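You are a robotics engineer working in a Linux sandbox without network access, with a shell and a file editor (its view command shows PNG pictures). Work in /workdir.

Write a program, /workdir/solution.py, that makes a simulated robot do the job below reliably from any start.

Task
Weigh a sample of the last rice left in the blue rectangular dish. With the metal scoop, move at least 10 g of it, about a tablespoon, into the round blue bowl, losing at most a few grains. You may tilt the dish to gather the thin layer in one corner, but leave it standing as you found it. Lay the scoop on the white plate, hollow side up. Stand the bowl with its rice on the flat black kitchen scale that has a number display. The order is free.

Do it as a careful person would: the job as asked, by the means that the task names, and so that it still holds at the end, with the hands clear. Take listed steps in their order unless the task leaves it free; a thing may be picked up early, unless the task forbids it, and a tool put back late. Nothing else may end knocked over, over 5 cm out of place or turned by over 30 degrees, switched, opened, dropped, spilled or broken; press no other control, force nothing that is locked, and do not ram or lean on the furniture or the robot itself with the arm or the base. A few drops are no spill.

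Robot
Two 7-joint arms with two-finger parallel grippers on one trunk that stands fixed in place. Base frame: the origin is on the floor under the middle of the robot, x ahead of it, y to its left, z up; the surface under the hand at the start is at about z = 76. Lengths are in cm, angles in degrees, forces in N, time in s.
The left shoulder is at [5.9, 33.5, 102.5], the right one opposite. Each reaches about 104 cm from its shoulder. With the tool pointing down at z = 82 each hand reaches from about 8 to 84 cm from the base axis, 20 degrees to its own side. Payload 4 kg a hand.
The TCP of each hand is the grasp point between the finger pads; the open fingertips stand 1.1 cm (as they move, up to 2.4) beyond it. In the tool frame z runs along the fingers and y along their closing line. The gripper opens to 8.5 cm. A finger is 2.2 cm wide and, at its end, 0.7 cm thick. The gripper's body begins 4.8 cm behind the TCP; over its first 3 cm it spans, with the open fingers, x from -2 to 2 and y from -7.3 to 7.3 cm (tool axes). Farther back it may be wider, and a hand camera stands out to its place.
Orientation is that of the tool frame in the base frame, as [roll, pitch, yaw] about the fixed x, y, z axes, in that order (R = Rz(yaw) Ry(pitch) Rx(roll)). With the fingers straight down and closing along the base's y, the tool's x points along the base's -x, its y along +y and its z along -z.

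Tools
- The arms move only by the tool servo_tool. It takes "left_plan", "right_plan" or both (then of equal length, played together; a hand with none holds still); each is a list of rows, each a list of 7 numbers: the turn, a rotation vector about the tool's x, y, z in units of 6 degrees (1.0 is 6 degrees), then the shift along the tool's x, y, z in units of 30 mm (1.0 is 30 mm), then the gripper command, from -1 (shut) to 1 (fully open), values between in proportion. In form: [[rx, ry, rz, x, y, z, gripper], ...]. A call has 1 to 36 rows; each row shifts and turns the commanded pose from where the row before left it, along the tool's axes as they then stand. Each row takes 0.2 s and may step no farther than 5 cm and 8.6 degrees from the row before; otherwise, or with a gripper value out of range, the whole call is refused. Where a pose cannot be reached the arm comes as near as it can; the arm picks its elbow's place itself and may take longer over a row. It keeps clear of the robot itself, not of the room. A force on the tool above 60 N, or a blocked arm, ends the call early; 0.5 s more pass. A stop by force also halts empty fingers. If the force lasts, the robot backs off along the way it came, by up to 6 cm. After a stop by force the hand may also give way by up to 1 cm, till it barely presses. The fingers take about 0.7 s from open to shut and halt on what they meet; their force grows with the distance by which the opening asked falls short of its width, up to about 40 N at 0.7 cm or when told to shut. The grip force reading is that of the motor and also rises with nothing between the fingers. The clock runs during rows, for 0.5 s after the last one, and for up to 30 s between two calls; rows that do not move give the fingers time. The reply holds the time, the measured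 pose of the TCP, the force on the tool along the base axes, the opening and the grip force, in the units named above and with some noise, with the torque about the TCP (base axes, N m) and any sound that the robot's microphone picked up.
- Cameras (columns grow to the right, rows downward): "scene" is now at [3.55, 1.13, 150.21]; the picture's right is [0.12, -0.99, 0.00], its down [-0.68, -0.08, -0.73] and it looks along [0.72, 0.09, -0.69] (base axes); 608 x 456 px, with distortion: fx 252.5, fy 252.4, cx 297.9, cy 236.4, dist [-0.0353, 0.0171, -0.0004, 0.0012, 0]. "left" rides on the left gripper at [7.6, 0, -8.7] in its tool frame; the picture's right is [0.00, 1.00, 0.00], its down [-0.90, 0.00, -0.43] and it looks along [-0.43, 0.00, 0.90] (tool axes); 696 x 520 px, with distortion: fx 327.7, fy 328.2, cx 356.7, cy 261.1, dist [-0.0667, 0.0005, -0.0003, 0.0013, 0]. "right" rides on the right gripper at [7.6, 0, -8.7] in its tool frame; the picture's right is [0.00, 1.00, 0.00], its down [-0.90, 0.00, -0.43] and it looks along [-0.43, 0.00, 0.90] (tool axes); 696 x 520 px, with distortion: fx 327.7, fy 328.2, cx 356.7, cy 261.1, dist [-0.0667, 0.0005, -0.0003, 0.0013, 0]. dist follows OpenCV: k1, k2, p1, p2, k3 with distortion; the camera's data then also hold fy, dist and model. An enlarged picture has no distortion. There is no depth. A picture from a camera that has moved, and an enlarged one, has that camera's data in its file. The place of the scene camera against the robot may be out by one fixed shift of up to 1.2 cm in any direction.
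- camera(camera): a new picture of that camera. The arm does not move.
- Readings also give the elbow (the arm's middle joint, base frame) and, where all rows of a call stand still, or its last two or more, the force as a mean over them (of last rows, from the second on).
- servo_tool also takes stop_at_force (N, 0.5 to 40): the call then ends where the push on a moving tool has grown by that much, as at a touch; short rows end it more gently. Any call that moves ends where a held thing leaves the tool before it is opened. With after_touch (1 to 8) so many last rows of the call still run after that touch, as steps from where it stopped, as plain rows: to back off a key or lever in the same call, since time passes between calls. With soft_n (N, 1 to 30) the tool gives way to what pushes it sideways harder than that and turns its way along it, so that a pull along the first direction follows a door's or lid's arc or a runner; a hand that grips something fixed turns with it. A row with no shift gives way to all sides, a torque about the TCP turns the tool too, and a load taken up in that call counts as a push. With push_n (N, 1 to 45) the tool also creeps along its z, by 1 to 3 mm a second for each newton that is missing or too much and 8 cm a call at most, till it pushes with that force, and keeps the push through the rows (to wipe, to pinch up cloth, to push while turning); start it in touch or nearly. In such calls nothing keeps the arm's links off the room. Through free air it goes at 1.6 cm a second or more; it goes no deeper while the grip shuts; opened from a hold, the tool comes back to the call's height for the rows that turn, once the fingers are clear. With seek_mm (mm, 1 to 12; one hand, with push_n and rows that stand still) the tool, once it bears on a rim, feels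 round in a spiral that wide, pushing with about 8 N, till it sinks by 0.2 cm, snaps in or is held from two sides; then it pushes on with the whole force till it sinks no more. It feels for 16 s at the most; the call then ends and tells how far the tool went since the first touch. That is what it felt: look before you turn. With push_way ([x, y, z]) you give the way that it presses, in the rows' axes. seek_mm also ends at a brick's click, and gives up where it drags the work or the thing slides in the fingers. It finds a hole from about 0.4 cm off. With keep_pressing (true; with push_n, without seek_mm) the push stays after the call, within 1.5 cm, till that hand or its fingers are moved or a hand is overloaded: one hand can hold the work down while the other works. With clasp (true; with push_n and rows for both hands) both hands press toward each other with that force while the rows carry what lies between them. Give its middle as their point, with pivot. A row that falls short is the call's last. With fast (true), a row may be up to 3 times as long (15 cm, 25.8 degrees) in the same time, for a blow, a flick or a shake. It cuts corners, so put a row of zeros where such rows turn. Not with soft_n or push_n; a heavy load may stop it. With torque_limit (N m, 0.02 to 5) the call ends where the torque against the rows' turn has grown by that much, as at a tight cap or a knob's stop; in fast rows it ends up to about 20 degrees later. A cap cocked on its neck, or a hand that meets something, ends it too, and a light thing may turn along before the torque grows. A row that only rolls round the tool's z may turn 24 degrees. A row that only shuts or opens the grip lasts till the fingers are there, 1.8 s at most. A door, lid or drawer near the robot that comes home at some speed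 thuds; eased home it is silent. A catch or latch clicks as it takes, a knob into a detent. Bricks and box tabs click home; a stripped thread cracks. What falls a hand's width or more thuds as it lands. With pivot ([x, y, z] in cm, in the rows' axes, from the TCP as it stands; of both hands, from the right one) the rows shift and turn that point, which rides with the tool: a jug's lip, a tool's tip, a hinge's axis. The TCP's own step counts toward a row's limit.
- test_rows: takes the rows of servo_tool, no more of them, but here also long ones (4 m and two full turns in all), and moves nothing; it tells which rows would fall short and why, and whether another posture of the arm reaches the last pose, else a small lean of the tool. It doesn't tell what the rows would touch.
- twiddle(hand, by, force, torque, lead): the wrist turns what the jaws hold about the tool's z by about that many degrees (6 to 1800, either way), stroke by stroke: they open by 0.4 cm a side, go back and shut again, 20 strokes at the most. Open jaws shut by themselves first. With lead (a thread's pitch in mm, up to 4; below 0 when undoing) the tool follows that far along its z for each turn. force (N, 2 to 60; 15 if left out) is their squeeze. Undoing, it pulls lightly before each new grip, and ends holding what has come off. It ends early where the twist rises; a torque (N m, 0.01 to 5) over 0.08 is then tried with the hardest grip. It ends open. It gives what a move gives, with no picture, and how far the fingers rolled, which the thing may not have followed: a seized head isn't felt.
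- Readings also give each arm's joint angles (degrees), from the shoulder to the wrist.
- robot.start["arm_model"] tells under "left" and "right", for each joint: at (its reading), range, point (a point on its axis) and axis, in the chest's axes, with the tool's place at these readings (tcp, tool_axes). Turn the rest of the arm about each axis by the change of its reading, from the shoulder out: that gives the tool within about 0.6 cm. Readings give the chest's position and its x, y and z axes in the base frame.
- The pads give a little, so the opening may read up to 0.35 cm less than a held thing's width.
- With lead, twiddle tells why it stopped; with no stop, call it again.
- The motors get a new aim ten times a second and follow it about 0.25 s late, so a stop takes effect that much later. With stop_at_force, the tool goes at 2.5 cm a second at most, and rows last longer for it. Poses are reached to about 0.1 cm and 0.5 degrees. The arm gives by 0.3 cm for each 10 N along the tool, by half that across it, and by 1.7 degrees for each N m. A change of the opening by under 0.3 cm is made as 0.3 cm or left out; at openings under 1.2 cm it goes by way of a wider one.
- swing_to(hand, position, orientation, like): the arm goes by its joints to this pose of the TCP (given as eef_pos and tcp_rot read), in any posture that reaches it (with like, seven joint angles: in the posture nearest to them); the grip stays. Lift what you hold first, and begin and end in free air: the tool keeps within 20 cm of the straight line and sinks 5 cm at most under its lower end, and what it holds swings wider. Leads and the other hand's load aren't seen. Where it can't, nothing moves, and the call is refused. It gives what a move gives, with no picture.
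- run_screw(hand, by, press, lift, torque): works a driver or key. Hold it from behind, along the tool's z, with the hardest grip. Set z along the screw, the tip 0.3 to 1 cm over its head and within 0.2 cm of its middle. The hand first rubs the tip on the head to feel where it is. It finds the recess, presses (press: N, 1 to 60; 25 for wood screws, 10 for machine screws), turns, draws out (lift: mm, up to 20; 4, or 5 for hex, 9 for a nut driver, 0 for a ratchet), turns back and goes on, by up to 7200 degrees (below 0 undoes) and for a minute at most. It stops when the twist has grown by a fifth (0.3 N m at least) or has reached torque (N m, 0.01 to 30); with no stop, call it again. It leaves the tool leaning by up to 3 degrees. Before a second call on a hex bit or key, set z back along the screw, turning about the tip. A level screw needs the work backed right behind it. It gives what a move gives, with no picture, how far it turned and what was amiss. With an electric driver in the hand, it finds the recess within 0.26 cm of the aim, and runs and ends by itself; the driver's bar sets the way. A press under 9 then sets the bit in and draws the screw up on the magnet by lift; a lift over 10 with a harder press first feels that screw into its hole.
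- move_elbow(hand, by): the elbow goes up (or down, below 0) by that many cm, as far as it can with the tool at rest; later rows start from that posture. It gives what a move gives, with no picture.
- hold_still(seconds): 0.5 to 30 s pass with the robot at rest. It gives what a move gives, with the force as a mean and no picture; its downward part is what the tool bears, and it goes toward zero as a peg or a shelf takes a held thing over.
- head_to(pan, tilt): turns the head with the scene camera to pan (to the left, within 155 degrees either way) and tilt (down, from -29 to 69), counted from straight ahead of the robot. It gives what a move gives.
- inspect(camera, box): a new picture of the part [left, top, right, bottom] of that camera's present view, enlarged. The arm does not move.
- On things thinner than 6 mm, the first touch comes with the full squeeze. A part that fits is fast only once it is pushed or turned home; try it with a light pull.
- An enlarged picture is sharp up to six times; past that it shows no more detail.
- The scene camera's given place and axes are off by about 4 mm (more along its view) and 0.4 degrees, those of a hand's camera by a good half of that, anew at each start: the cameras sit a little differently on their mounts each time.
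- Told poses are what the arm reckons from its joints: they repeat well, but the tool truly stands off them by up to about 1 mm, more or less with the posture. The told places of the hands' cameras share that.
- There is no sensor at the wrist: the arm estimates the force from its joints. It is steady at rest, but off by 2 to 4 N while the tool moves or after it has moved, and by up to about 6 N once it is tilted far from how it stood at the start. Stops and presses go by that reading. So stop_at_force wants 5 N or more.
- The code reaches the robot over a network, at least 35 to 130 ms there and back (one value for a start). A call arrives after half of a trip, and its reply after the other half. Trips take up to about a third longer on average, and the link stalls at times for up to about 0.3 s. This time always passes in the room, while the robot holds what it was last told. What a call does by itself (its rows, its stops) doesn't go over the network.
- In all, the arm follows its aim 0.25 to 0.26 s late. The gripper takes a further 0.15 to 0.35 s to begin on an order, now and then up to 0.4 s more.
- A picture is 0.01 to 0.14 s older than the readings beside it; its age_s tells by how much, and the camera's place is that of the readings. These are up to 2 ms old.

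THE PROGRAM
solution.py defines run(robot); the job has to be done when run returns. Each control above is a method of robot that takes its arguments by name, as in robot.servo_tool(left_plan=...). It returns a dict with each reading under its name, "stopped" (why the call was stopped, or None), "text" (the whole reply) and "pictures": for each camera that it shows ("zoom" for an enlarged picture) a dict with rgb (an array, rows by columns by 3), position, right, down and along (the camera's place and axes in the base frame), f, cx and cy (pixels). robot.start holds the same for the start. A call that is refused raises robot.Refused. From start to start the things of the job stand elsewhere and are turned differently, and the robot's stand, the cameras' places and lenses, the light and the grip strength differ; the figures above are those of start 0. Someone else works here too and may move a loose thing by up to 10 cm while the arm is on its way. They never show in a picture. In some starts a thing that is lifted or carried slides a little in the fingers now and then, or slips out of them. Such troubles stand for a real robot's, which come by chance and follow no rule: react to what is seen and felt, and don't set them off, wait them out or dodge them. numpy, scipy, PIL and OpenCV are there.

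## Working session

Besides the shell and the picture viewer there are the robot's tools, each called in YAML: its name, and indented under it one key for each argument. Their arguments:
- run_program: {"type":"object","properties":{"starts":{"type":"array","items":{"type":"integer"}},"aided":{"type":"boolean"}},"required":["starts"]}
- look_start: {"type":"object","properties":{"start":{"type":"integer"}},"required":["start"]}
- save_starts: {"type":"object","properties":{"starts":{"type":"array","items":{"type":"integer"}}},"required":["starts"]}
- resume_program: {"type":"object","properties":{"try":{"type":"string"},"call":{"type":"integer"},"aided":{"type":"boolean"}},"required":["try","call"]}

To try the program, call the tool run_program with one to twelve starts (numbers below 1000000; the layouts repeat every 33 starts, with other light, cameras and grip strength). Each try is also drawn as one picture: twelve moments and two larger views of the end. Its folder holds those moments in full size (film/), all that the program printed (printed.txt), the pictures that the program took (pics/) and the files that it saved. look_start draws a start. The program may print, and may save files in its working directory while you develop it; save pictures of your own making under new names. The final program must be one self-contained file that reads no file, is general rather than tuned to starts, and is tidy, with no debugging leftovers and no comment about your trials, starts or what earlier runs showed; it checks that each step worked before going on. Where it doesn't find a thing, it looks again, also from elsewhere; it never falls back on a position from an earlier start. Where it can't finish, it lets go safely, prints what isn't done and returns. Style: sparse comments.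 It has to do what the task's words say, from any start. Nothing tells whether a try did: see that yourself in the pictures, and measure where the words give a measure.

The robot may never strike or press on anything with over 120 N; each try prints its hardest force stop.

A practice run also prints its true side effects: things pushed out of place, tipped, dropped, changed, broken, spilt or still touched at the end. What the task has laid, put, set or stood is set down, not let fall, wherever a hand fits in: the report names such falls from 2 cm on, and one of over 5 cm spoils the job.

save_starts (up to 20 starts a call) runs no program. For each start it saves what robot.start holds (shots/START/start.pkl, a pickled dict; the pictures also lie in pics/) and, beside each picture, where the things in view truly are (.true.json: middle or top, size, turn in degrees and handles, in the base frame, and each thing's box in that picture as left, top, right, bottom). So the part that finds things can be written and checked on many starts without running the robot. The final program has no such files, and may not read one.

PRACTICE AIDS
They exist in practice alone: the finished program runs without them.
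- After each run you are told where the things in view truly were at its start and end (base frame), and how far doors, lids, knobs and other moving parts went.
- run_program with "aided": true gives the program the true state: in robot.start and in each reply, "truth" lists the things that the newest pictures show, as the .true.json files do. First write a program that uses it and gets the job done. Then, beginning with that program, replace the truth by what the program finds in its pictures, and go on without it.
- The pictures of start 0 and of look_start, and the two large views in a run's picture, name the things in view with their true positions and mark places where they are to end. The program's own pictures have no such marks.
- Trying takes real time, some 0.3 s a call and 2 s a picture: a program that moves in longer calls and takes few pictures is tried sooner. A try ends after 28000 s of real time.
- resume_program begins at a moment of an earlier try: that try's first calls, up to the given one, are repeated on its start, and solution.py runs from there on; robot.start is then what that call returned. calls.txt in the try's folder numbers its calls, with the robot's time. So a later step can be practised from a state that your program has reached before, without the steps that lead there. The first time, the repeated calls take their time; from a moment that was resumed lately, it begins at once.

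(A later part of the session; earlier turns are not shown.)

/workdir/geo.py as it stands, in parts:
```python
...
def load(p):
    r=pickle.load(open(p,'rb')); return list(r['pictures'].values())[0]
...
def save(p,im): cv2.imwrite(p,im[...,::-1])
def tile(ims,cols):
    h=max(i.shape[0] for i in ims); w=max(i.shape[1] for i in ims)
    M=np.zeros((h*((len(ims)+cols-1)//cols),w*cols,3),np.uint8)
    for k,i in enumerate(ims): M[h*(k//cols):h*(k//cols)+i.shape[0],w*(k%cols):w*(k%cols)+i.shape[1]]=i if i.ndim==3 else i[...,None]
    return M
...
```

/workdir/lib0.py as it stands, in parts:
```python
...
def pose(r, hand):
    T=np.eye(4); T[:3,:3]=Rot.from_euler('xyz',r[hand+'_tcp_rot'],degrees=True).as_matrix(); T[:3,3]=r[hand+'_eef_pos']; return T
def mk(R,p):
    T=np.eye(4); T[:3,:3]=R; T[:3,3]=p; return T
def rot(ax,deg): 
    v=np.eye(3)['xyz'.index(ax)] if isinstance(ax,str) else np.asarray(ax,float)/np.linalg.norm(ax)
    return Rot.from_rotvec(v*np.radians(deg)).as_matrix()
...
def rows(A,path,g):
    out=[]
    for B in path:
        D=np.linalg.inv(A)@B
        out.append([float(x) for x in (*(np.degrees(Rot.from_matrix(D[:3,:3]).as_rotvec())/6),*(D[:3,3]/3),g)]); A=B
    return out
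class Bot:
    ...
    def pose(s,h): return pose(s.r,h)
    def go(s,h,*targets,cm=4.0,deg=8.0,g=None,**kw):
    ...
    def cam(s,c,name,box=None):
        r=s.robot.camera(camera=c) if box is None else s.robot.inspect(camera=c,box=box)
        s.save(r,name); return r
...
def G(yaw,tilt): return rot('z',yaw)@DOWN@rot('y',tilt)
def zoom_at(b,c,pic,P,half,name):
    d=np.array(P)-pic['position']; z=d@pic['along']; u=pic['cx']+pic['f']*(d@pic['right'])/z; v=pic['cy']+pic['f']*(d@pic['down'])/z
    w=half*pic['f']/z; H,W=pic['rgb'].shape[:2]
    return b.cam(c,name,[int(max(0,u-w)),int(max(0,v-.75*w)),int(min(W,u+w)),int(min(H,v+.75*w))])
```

View /workdir/v/a.png

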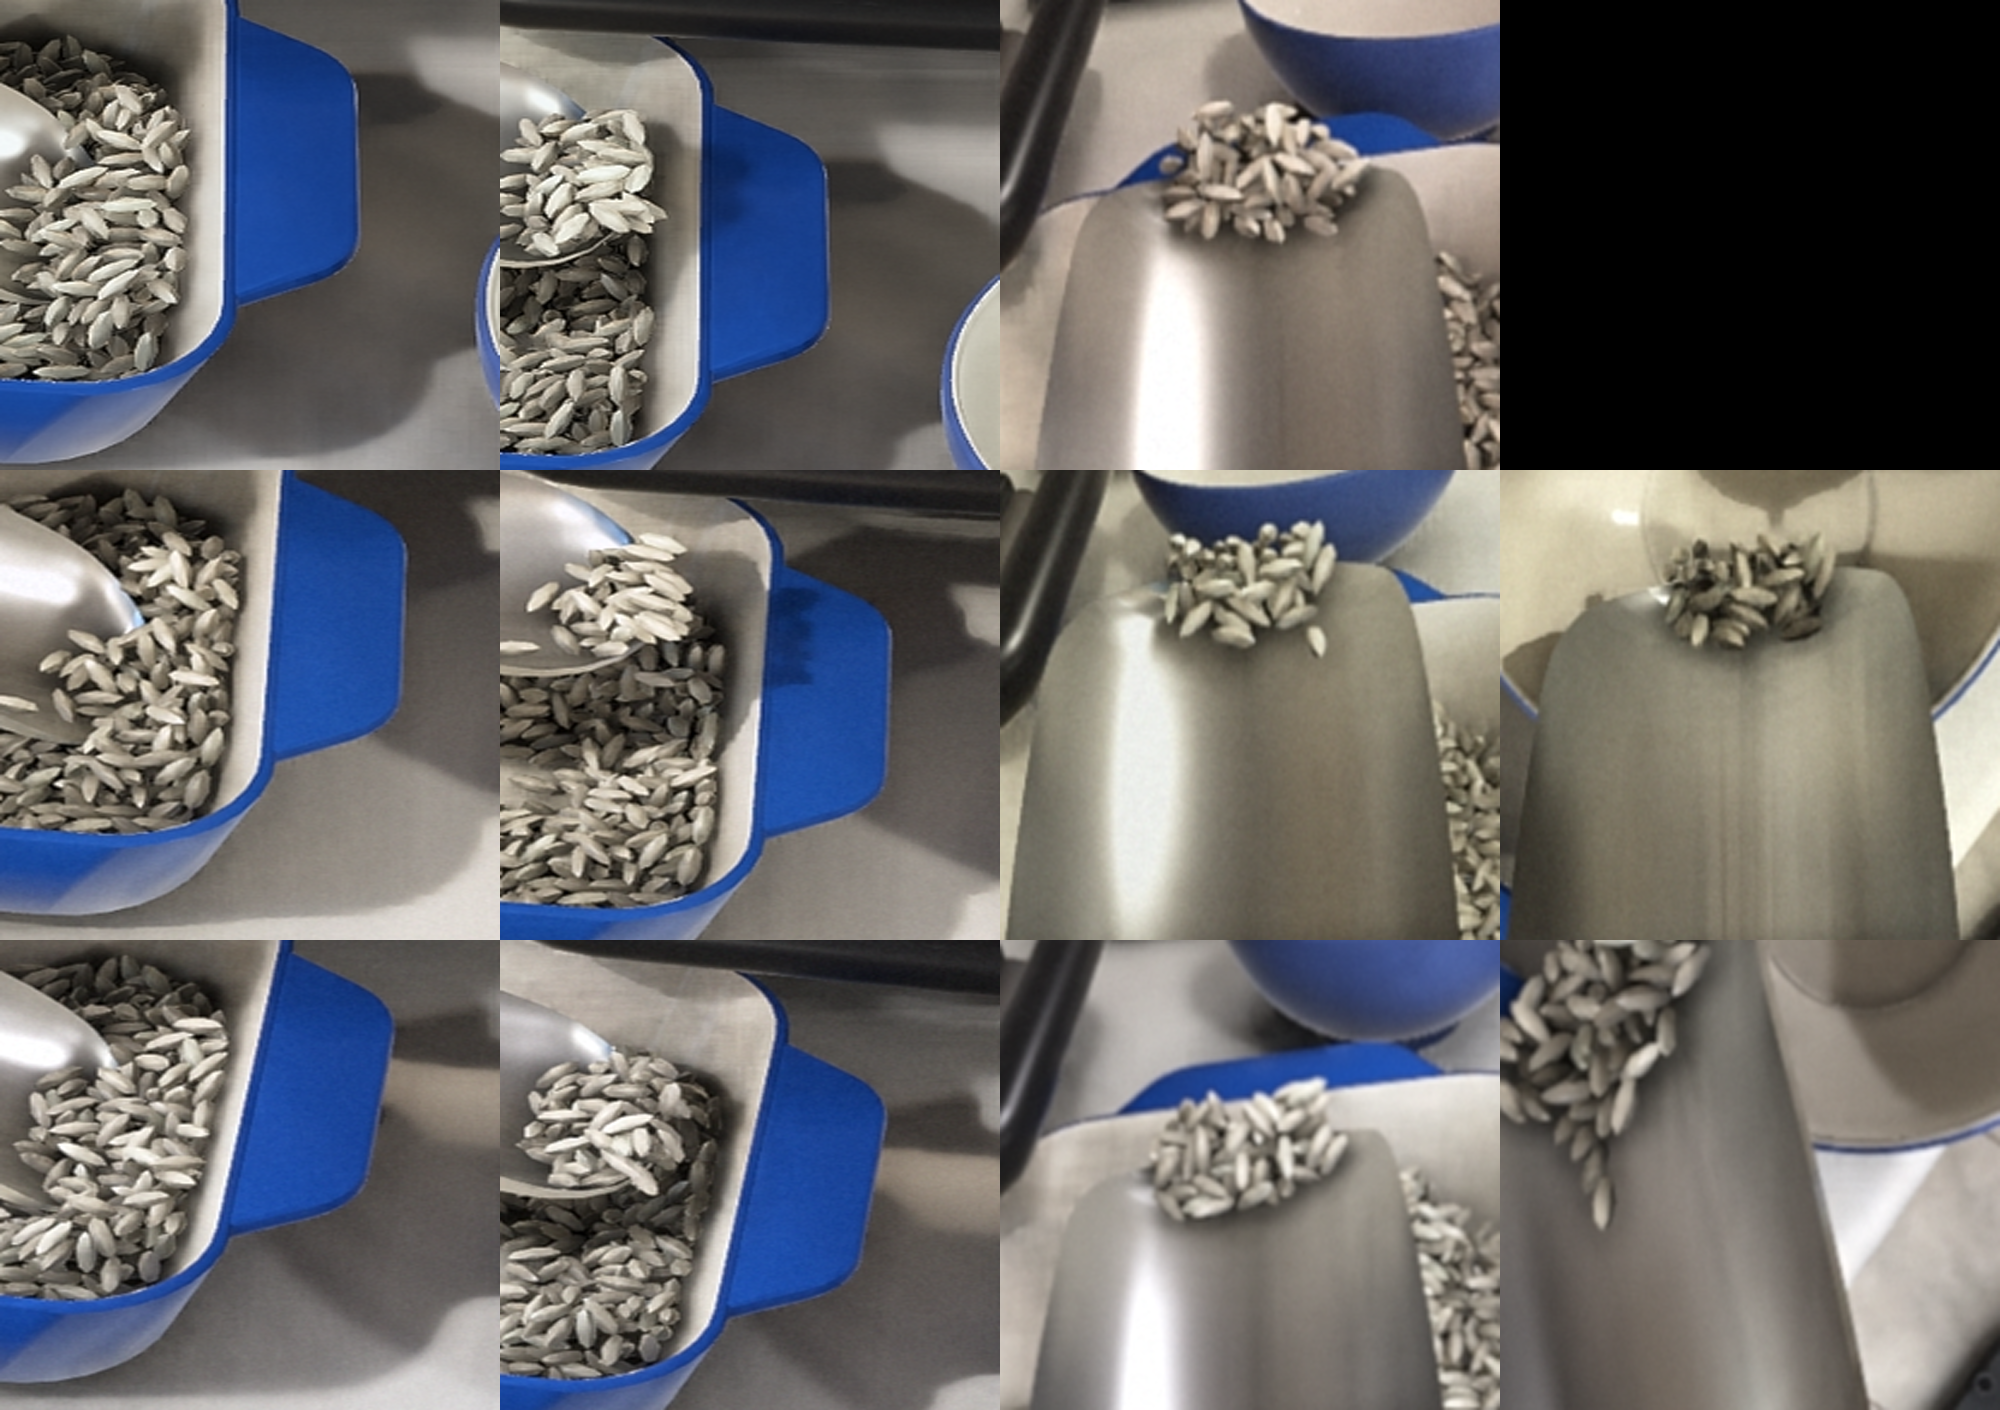

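View /workdir/v/b.png

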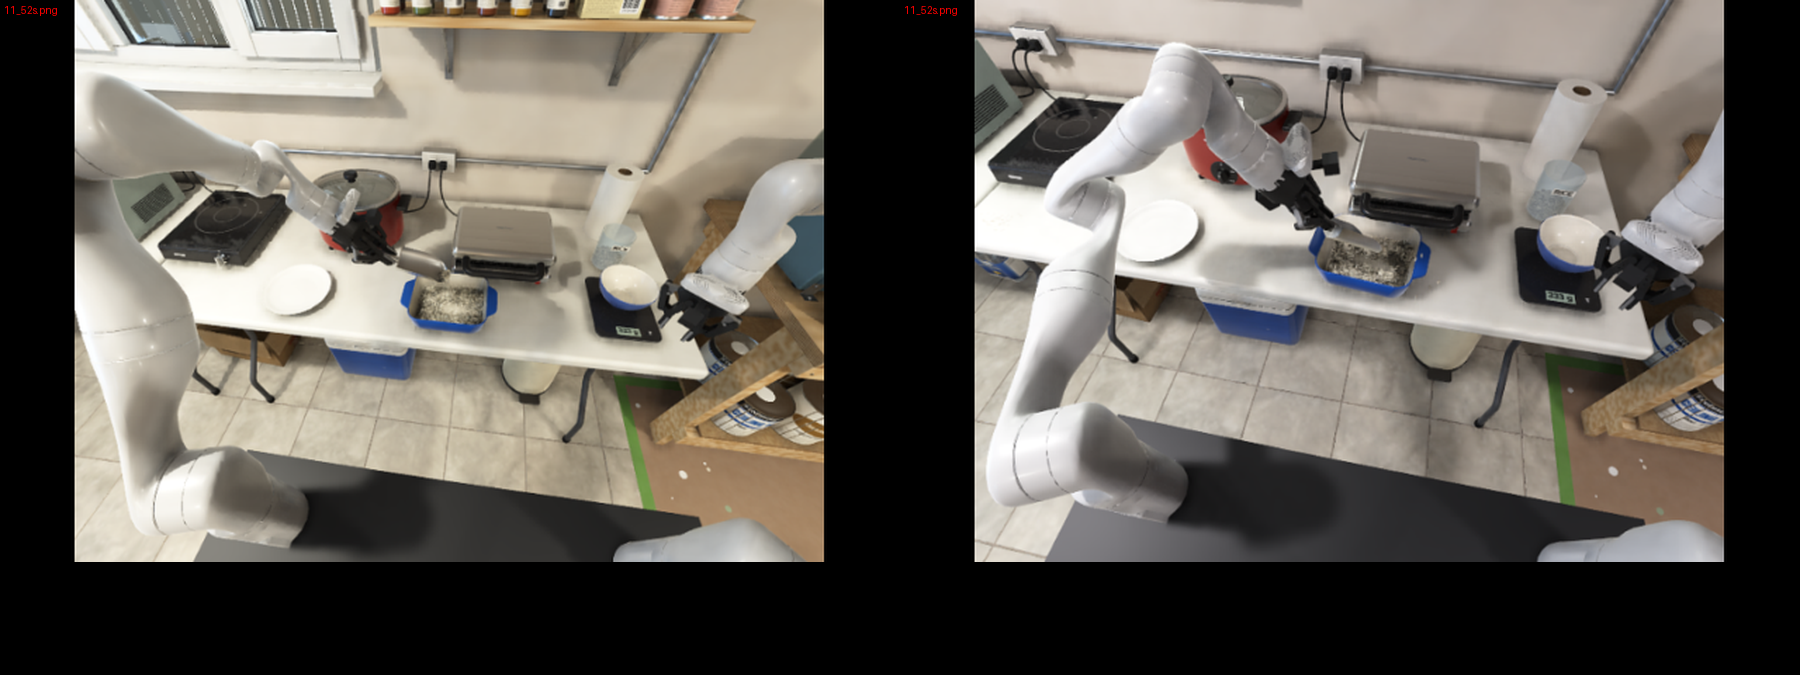

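```bash
cd /workdir; sed -n 10,18p runs/005_start7/calls.txt; cp body.py exp1.py; cat > body.py <<'EOF'
LIP=np.array([13.4,0,0])
def S(lip,az,pitch,roll=0):
    R=rot('z',az)@rot('y',pitch)@rot('x',roll); return mk(R,np.array(lip,float)-R@LIP)
def run(robot):
    b=Bot(robot); b.g['left']=-1; di=np.array([59,2,79.])
    gam=52; R=G(180,gam); gp=np.array([57.75-2.4,22-0.05,78.12]); tcp=gp-R[:,2]*0.8
    TS=mk(rot('x',-10),[57.75,22-0.45,76.03]); TG=mk(R,tcp); H=np.linalg.inv(TS)@TG
    def P(s,h,th,x=0,az=-90,roll=0): return S([di[0]+x,di[1]-s,76+h],az,th,roll)@H
    b.go('left',P(6,15,-12),cm=1.5)
    for th,h in [(-20,18),(-28,21),(-36,24)]:
        b.go('left',P(5,h,th),cm=2,deg=4); b.cam('left',f'back{-th}')
    b.go('left',P(4,10,0),P(4,7,25),cm=2,deg=6); b.cam('left','p25')
    for th in [33,41,49,57,65,73]:
        b.go('left',P(4,6,th),cm=2,deg=4); b.cam('left',f'p{th}')
EOF
cat lib0.py body.py > solution.py
```

```text
10 16.9 s camera
11 20.3 s servo_tool
12 20.4 s camera
13 20.4 s inspect
14 23.4 s servo_tool
15 23.5 s camera
16 23.5 s inspect
17 26.5 s servo_tool
18 26.6 s camera
```

resume_program:
  try: "005_start7"
  call: 14
  aided: true

```text
start 7: the program ran to its end; ended at 40 s after 21 calls; force stops 0; side effects: scoop tipped; spilled 9 ml or g; scoop is still touched; something was spilt; picture: runs/006_start7/film.png
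truly, at the start (base frame, cm): flour scoop middle [60.0, 22.0, 78.1], turned -180.0 degrees; oven dish middle [59.0, 2.0, 79.0], turned 90.0 degrees; cereal bowl middle [53.1, -20.6, 79.4], turned 180.0 degrees; side plate middle [58.9, 53.0, 77.0], turned 168.0 degrees; kitchen scale pan top [66.6, -46.0, 77.8], turned -90.0 degrees; sandwich press switch middle [70.7, -23.0, 78.8], turned to -7.0 degrees (shut -7.0, open 7.0); sandwich press plate middle [82.1, -12.0, 85.3], turned to -0.0 degrees (shut 0.0, open 100.0); kitchen scale middle [64.8, -46.0, 76.9], turned -90.0 degrees; slow cooker heat dial middle [76.1, 36.0, 81.2], turned to 210.0 degrees (shut 210.0, open 0.0); kitchen scale tare button middle [56.2, -51.5, 77.9], slid to -0.0 (shut 0.0, open 0.2); sandwich press middle [84.4, -12.0, 79.4], turned -90.0 degrees; slow cooker lid middle [89.1, 36.0, 96.5], turned -90.0 degrees
truly, at the end (base frame, cm): flour scoop middle [59.4, 1.1, 93.1], turned 121.0 degrees; oven dish middle [59.0, 2.0, 79.0], turned 90.0 degrees; cereal bowl middle [53.1, -20.6, 79.4], turned 180.0 degrees; side plate middle [58.9, 53.0, 77.0], turned 168.0 degrees; kitchen scale pan top [66.6, -46.0, 77.8], turned -90.0 degrees; sandwich press plate middle [82.1, -12.0, 85.3], turned to -0.0 degrees (shut 0.0, open 100.0); sandwich press switch middle [70.7, -23.0, 78.8], turned to -7.0 degrees (shut -7.0, open 7.0); sandwich press middle [84.4, -12.0, 79.4], turned -90.0 degrees; kitchen scale middle [64.8, -46.0, 76.9], turned -90.0 degrees; kitchen scale tare button middle [56.2, -51.5, 77.9], slid to -0.0 (shut 0.0, open 0.2); slow cooker heat dial middle [76.1, 36.0, 81.2], turned to 210.0 degrees (shut 210.0, open 0.0)
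truly, parts that move: sandwich press switch turns from -7 (shut) to 7 (open) degrees: -7 at the start, -7 to -7 on the way, -7 at the end; sandwich press plate turns from 0 (shut) to 100 (open) degrees: -0 at the start, -0 to -0 on the way, -0 at the end; slow cooker heat dial turns from 210 (shut) to 0 (open) degrees: 210 at the start, 210 to 210 on the way, 210 at the end; kitchen scale tare button slides from 0 (shut) to 2 (open) mm: -0 at the start, -0 to -0 on the way, -0 at the end
go left [59.01 12.62 90.06] err [-0.08 -0.05  0.04] 0.1 F [0.6, 2.9, 0.4] open 2.0 None [] t 24.8 real 10.4 [-45.3, 91.0, -90.5, 93.4, 40.9, 42.9, 68.9]
go left [58.83 13.32 90.86] err [ 0.04  0.11 -0.01] 0.3 F [-0.5, 3.5, -1.2] open 2.0 None [] t 26.7 real 14.2 [-47.5, 98.8, -94.6, 92.7, 39.4, 44.7, 73.4]
go left [58.96 12.72 91.59] err [-0.   -0.01  0.02] 0.3 F [-0.3, 3.1, -1.3] open 2.0 None [] t 28.5 real 15.4 [-47.6, 105.3, -97.2, 92.2, 37.4, 44.2, 77.6]
go left [59.   11.86 92.52] err [ 0.05 -0.07 -0.03] 0.2 F [-0.8, 2.5, -2.2] open 2.0 None [] t 29.8 real 10.7 [-46.6, 112.0, -100.5, 90.9, 34.8, 44.9, 82.1]
go left [58.98 11.8  92.24] err [-0.05 -0.02  0.06] 0.2 F [0.1, 1.1, -1.5] open 2.0 None [] t 32.6 real 27.7 [-28.5, 60.1, -78.0, 87.6, 46.2, 55.5, 47.8]
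go left [58.92 10.4  93.1 ] err [-0.05  0.03  0.02] 0.2 F [-0.2, 1.7, -1.0] open 2.0 None [] t 33.6 real 9.9 [-20.8, 55.9, -74.2, 83.1, 46.8, 61.7, 44.7]
go left [58.87  8.62 94.79] err [ 0.08  0.06 -0.03] 0.5 F [-0.3, 1.2, -0.4] open 2.0 None [] t 34.9 real 13.3 [-12.1, 53.0, -70.9, 77.2, 48.5, 69.9, 41.6]
go left [59.02  6.87 96.24] err [-0.07 -0.08 -0.12] 0.4 F [0.4, 0.4, 0.4] open 2.0 None [] t 36.1 real 10.7 [-1.9, 52.2, -66.1, 68.2, 49.6, 80.1, 40.9]
go left [58.91  4.68 97.08] err [0.09 0.04 0.11] 0.2 F [-0.7, 0.4, -0.2] open 2.0 None [] t 37.3 real 11.2 [8.2, 53.0, -61.1, 59.8, 52.0, 88.6, 40.5]
go left [58.98  2.61 97.98] err [-0.03 -0.03  0.03] 0.1 F [-1.2, 1.0, -0.3] open 2.0 None [] t 38.5 real 11.2 [19.2, 55.9, -55.6, 47.5, 55.3, 99.0, 43.1]
go left [58.97  0.34 98.41] err [-0.01 -0.02  0.08] 0.2 F [-0.7, -0.6, -0.7] open 2.0 None [] t 39.6 real 11.8 [30.5, 61.1, -49.6, 31.8, 60.1, 109.1, 48.7]
```

```bash
cd /workdir; python3 - <<'EOF'
from geo import *
o=[]
for n in ['back20','back28','back36','p25','p33','p41','p49','p57','p65','p73']:
    p=load('runs/006_start7/'+n+'.pkl'); o.append(cv2.resize(p['rgb'][30:310,230:490],None,fx=1.45,fy=1.45,interpolation=cv2.INTER_CUBIC))
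save('v/a.png',tile(o,5))
EOF
```

```text
(no output)
```

View /workdir/v/a.png

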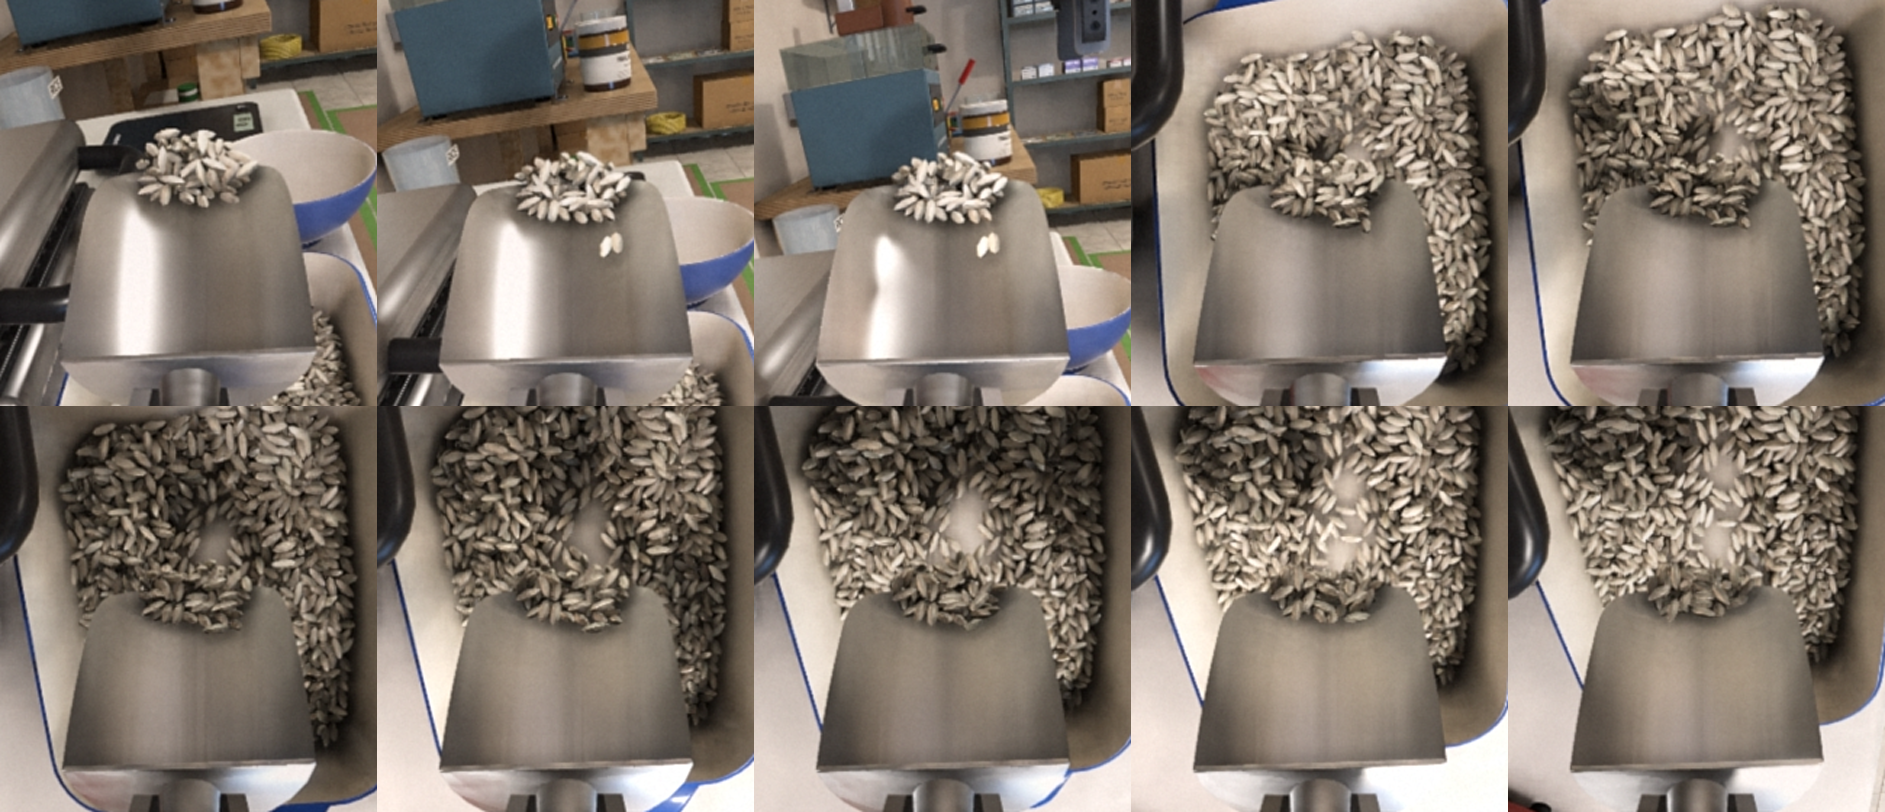

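```bash
cd /workdir; cat > body.py <<'EOF'
LIP=np.array([13.4,0,0])
def S(lip,az,pitch,roll=0):
    R=rot('z',az)@rot('y',pitch)@rot('x',roll); return mk(R,np.array(lip,float)-R@LIP)
def shake(b,v,n,h='left'):
    A=b.pose(h); path=[]
    for k in range(n): path+=[mk(A[:3,:3],A[:3,3]+v),A]
    b.r=b.robot.servo_tool(**{h+'_plan':rows(A,path,b.g[h])},fast=True); print('shake',b.r['clock'],b.r['stopped'])
def run(robot):
    b=Bot(robot); b.g['left']=-1; di=np.array([59,2,79.]); SP=robot.camera(camera='scene')['pictures']['scene']
    gam=52; R=G(180,gam); gp=np.array([57.75-2.4,22-0.05,78.12]); tcp=gp-R[:,2]*0.8
    TS=mk(rot('x',-10),[57.75,22-0.45,76.03]); TG=mk(R,tcp); H=np.linalg.inv(TS)@TG
    def P(s,h,th,x=0,az=-90,roll=0): return S([di[0]+x,di[1]-s,76+h],az,th,roll)@H
    def look(n,s,h):
        b.cam('left',n,[270,60,450,195]); zoom_at(b,'scene',SP,[59,2-s,76+h],8,'z'+n)
    b.go('left',P(4,13,-5),cm=1.5); look('a',4,13)
    b.go('left',P(0,10,20),P(0,7,55),cm=2,deg=8); look('b',0,7)
    shake(b,np.array([0,0,1.5]),2); look('c',0,7)
    shake(b,np.array([0,0,4.]),2); look('d',0,7)
    shake(b,np.array([0,3.,0]),2); look('e',0,7)
    b.go('left',P(-3,5,85),cm=2,deg=8); look('f',-3,5)
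    shake(b,np.array([0,0,4.]),2); look('g',-3,5)
EOF
cat lib0.py body.py > solution.py
```

```text
(no output)
```

resume_program:
  try: "005_start7"
  call: 14
  aided: true

```text
start 7: the program ran to its end; ended at 36 s after 22 calls; force stops 0; side effects: scoop tipped; scoop is still touched; picture: runs/007_start7/film.png
truly, at the start (base frame, cm): flour scoop middle [60.0, 22.0, 78.1], turned -180.0 degrees; oven dish middle [59.0, 2.0, 79.0], turned 90.0 degrees; cereal bowl middle [53.1, -20.6, 79.4], turned 180.0 degrees; side plate middle [58.9, 53.0, 77.0], turned 168.0 degrees; kitchen scale pan top [66.6, -46.0, 77.8], turned -90.0 degrees; sandwich press switch middle [70.7, -23.0, 78.8], turned to -7.0 degrees (shut -7.0, open 7.0); sandwich press plate middle [82.1, -12.0, 85.3], turned to -0.0 degrees (shut 0.0, open 100.0); kitchen scale middle [64.8, -46.0, 76.9], turned -90.0 degrees; slow cooker heat dial middle [76.1, 36.0, 81.2], turned to 210.0 degrees (shut 210.0, open 0.0); kitchen scale tare button middle [56.2, -51.5, 77.9], slid to -0.0 (shut 0.0, open 0.2); sandwich press middle [84.4, -12.0, 79.4], turned -90.0 degrees; slow cooker lid middle [89.1, 36.0, 96.5], turned -90.0 degrees
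truly, at the end (base frame, cm): flour scoop middle [59.5, 5.8, 92.9], turned -103.0 degrees; oven dish middle [59.0, 2.0, 79.0], turned 90.0 degrees; cereal bowl middle [53.1, -20.6, 79.4], turned 180.0 degrees; side plate middle [58.9, 53.0, 77.0], turned 168.0 degrees; kitchen scale pan top [66.6, -46.0, 77.8], turned -90.0 degrees; sandwich press plate middle [82.1, -12.0, 85.3], turned to -0.0 degrees (shut 0.0, open 100.0); sandwich press switch middle [70.7, -23.0, 78.8], turned to -7.0 degrees (shut -7.0, open 7.0); sandwich press middle [84.4, -12.0, 79.4], turned -90.0 degrees; kitchen scale middle [64.8, -46.0, 76.9], turned -90.0 degrees; kitchen scale tare button middle [56.2, -51.5, 77.9], slid to -0.0 (shut 0.0, open 0.2); slow cooker lid middle [89.1, 36.0, 96.5], turned -90.0 degrees
truly, parts that move: sandwich press switch turns from -7 (shut) to 7 (open) degrees: -7 at the start, -7 to -7 on the way, -7 at the end; sandwich press plate turns from 0 (shut) to 100 (open) degrees: -0 at the start, -0 to -0 on the way, -0 at the end; slow cooker heat dial turns from 210 (shut) to 0 (open) degrees: 210 at the start, 210 to 210 on the way, 210 at the end; kitchen scale tare button slides from 0 (shut) to 2 (open) mm: -0 at the start, -0 to -0 on the way, -0 at the end
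go left [59.01 14.64 90.11] err [-0.08 -0.05  0.  ] 0.2 F [0.7, 2.9, -1.0] open 2.0 None [] t 25.1 real 14.5 [-45.5, 85.3, -89.5, 93.0, 42.6, 46.1, 65.5]
go left [58.93  9.2  97.97] err [ 0.08  0.   -0.02] 0.2 F [0.0, 0.5, -0.1] open 1.93 None [] t 27.8 real 24.6 [-0.3, 50.8, -65.1, 65.9, 51.3, 86.3, 42.0]
shake 29.3 None
shake 31.0 None
shake 32.9 None
go left [58.95  3.85 97.63] err [-0.04 -0.   -0.02] 0.1 F [-1.4, -0.8, 0.0] open 1.88 None [] t 34.5 real 15.4 [33.1, 64.0, -45.8, 30.7, 66.2, 115.1, 51.8]
shake 36.3 None
```

```bash
cd /workdir; python3 - <<'EOF'
from geo import *
import glob
R=sorted(glob.glob('runs/*'))[-1]+'/'
o=[]
for n in 'abcdefg':
    for q in ['','z']:
        p=load(R+q+n+'.pkl'); o.append(cv2.resize(p['rgb'],(480,360),interpolation=cv2.INTER_AREA))
save('v/a.png',tile(o,4))
EOF
```

```text
(no output)
```

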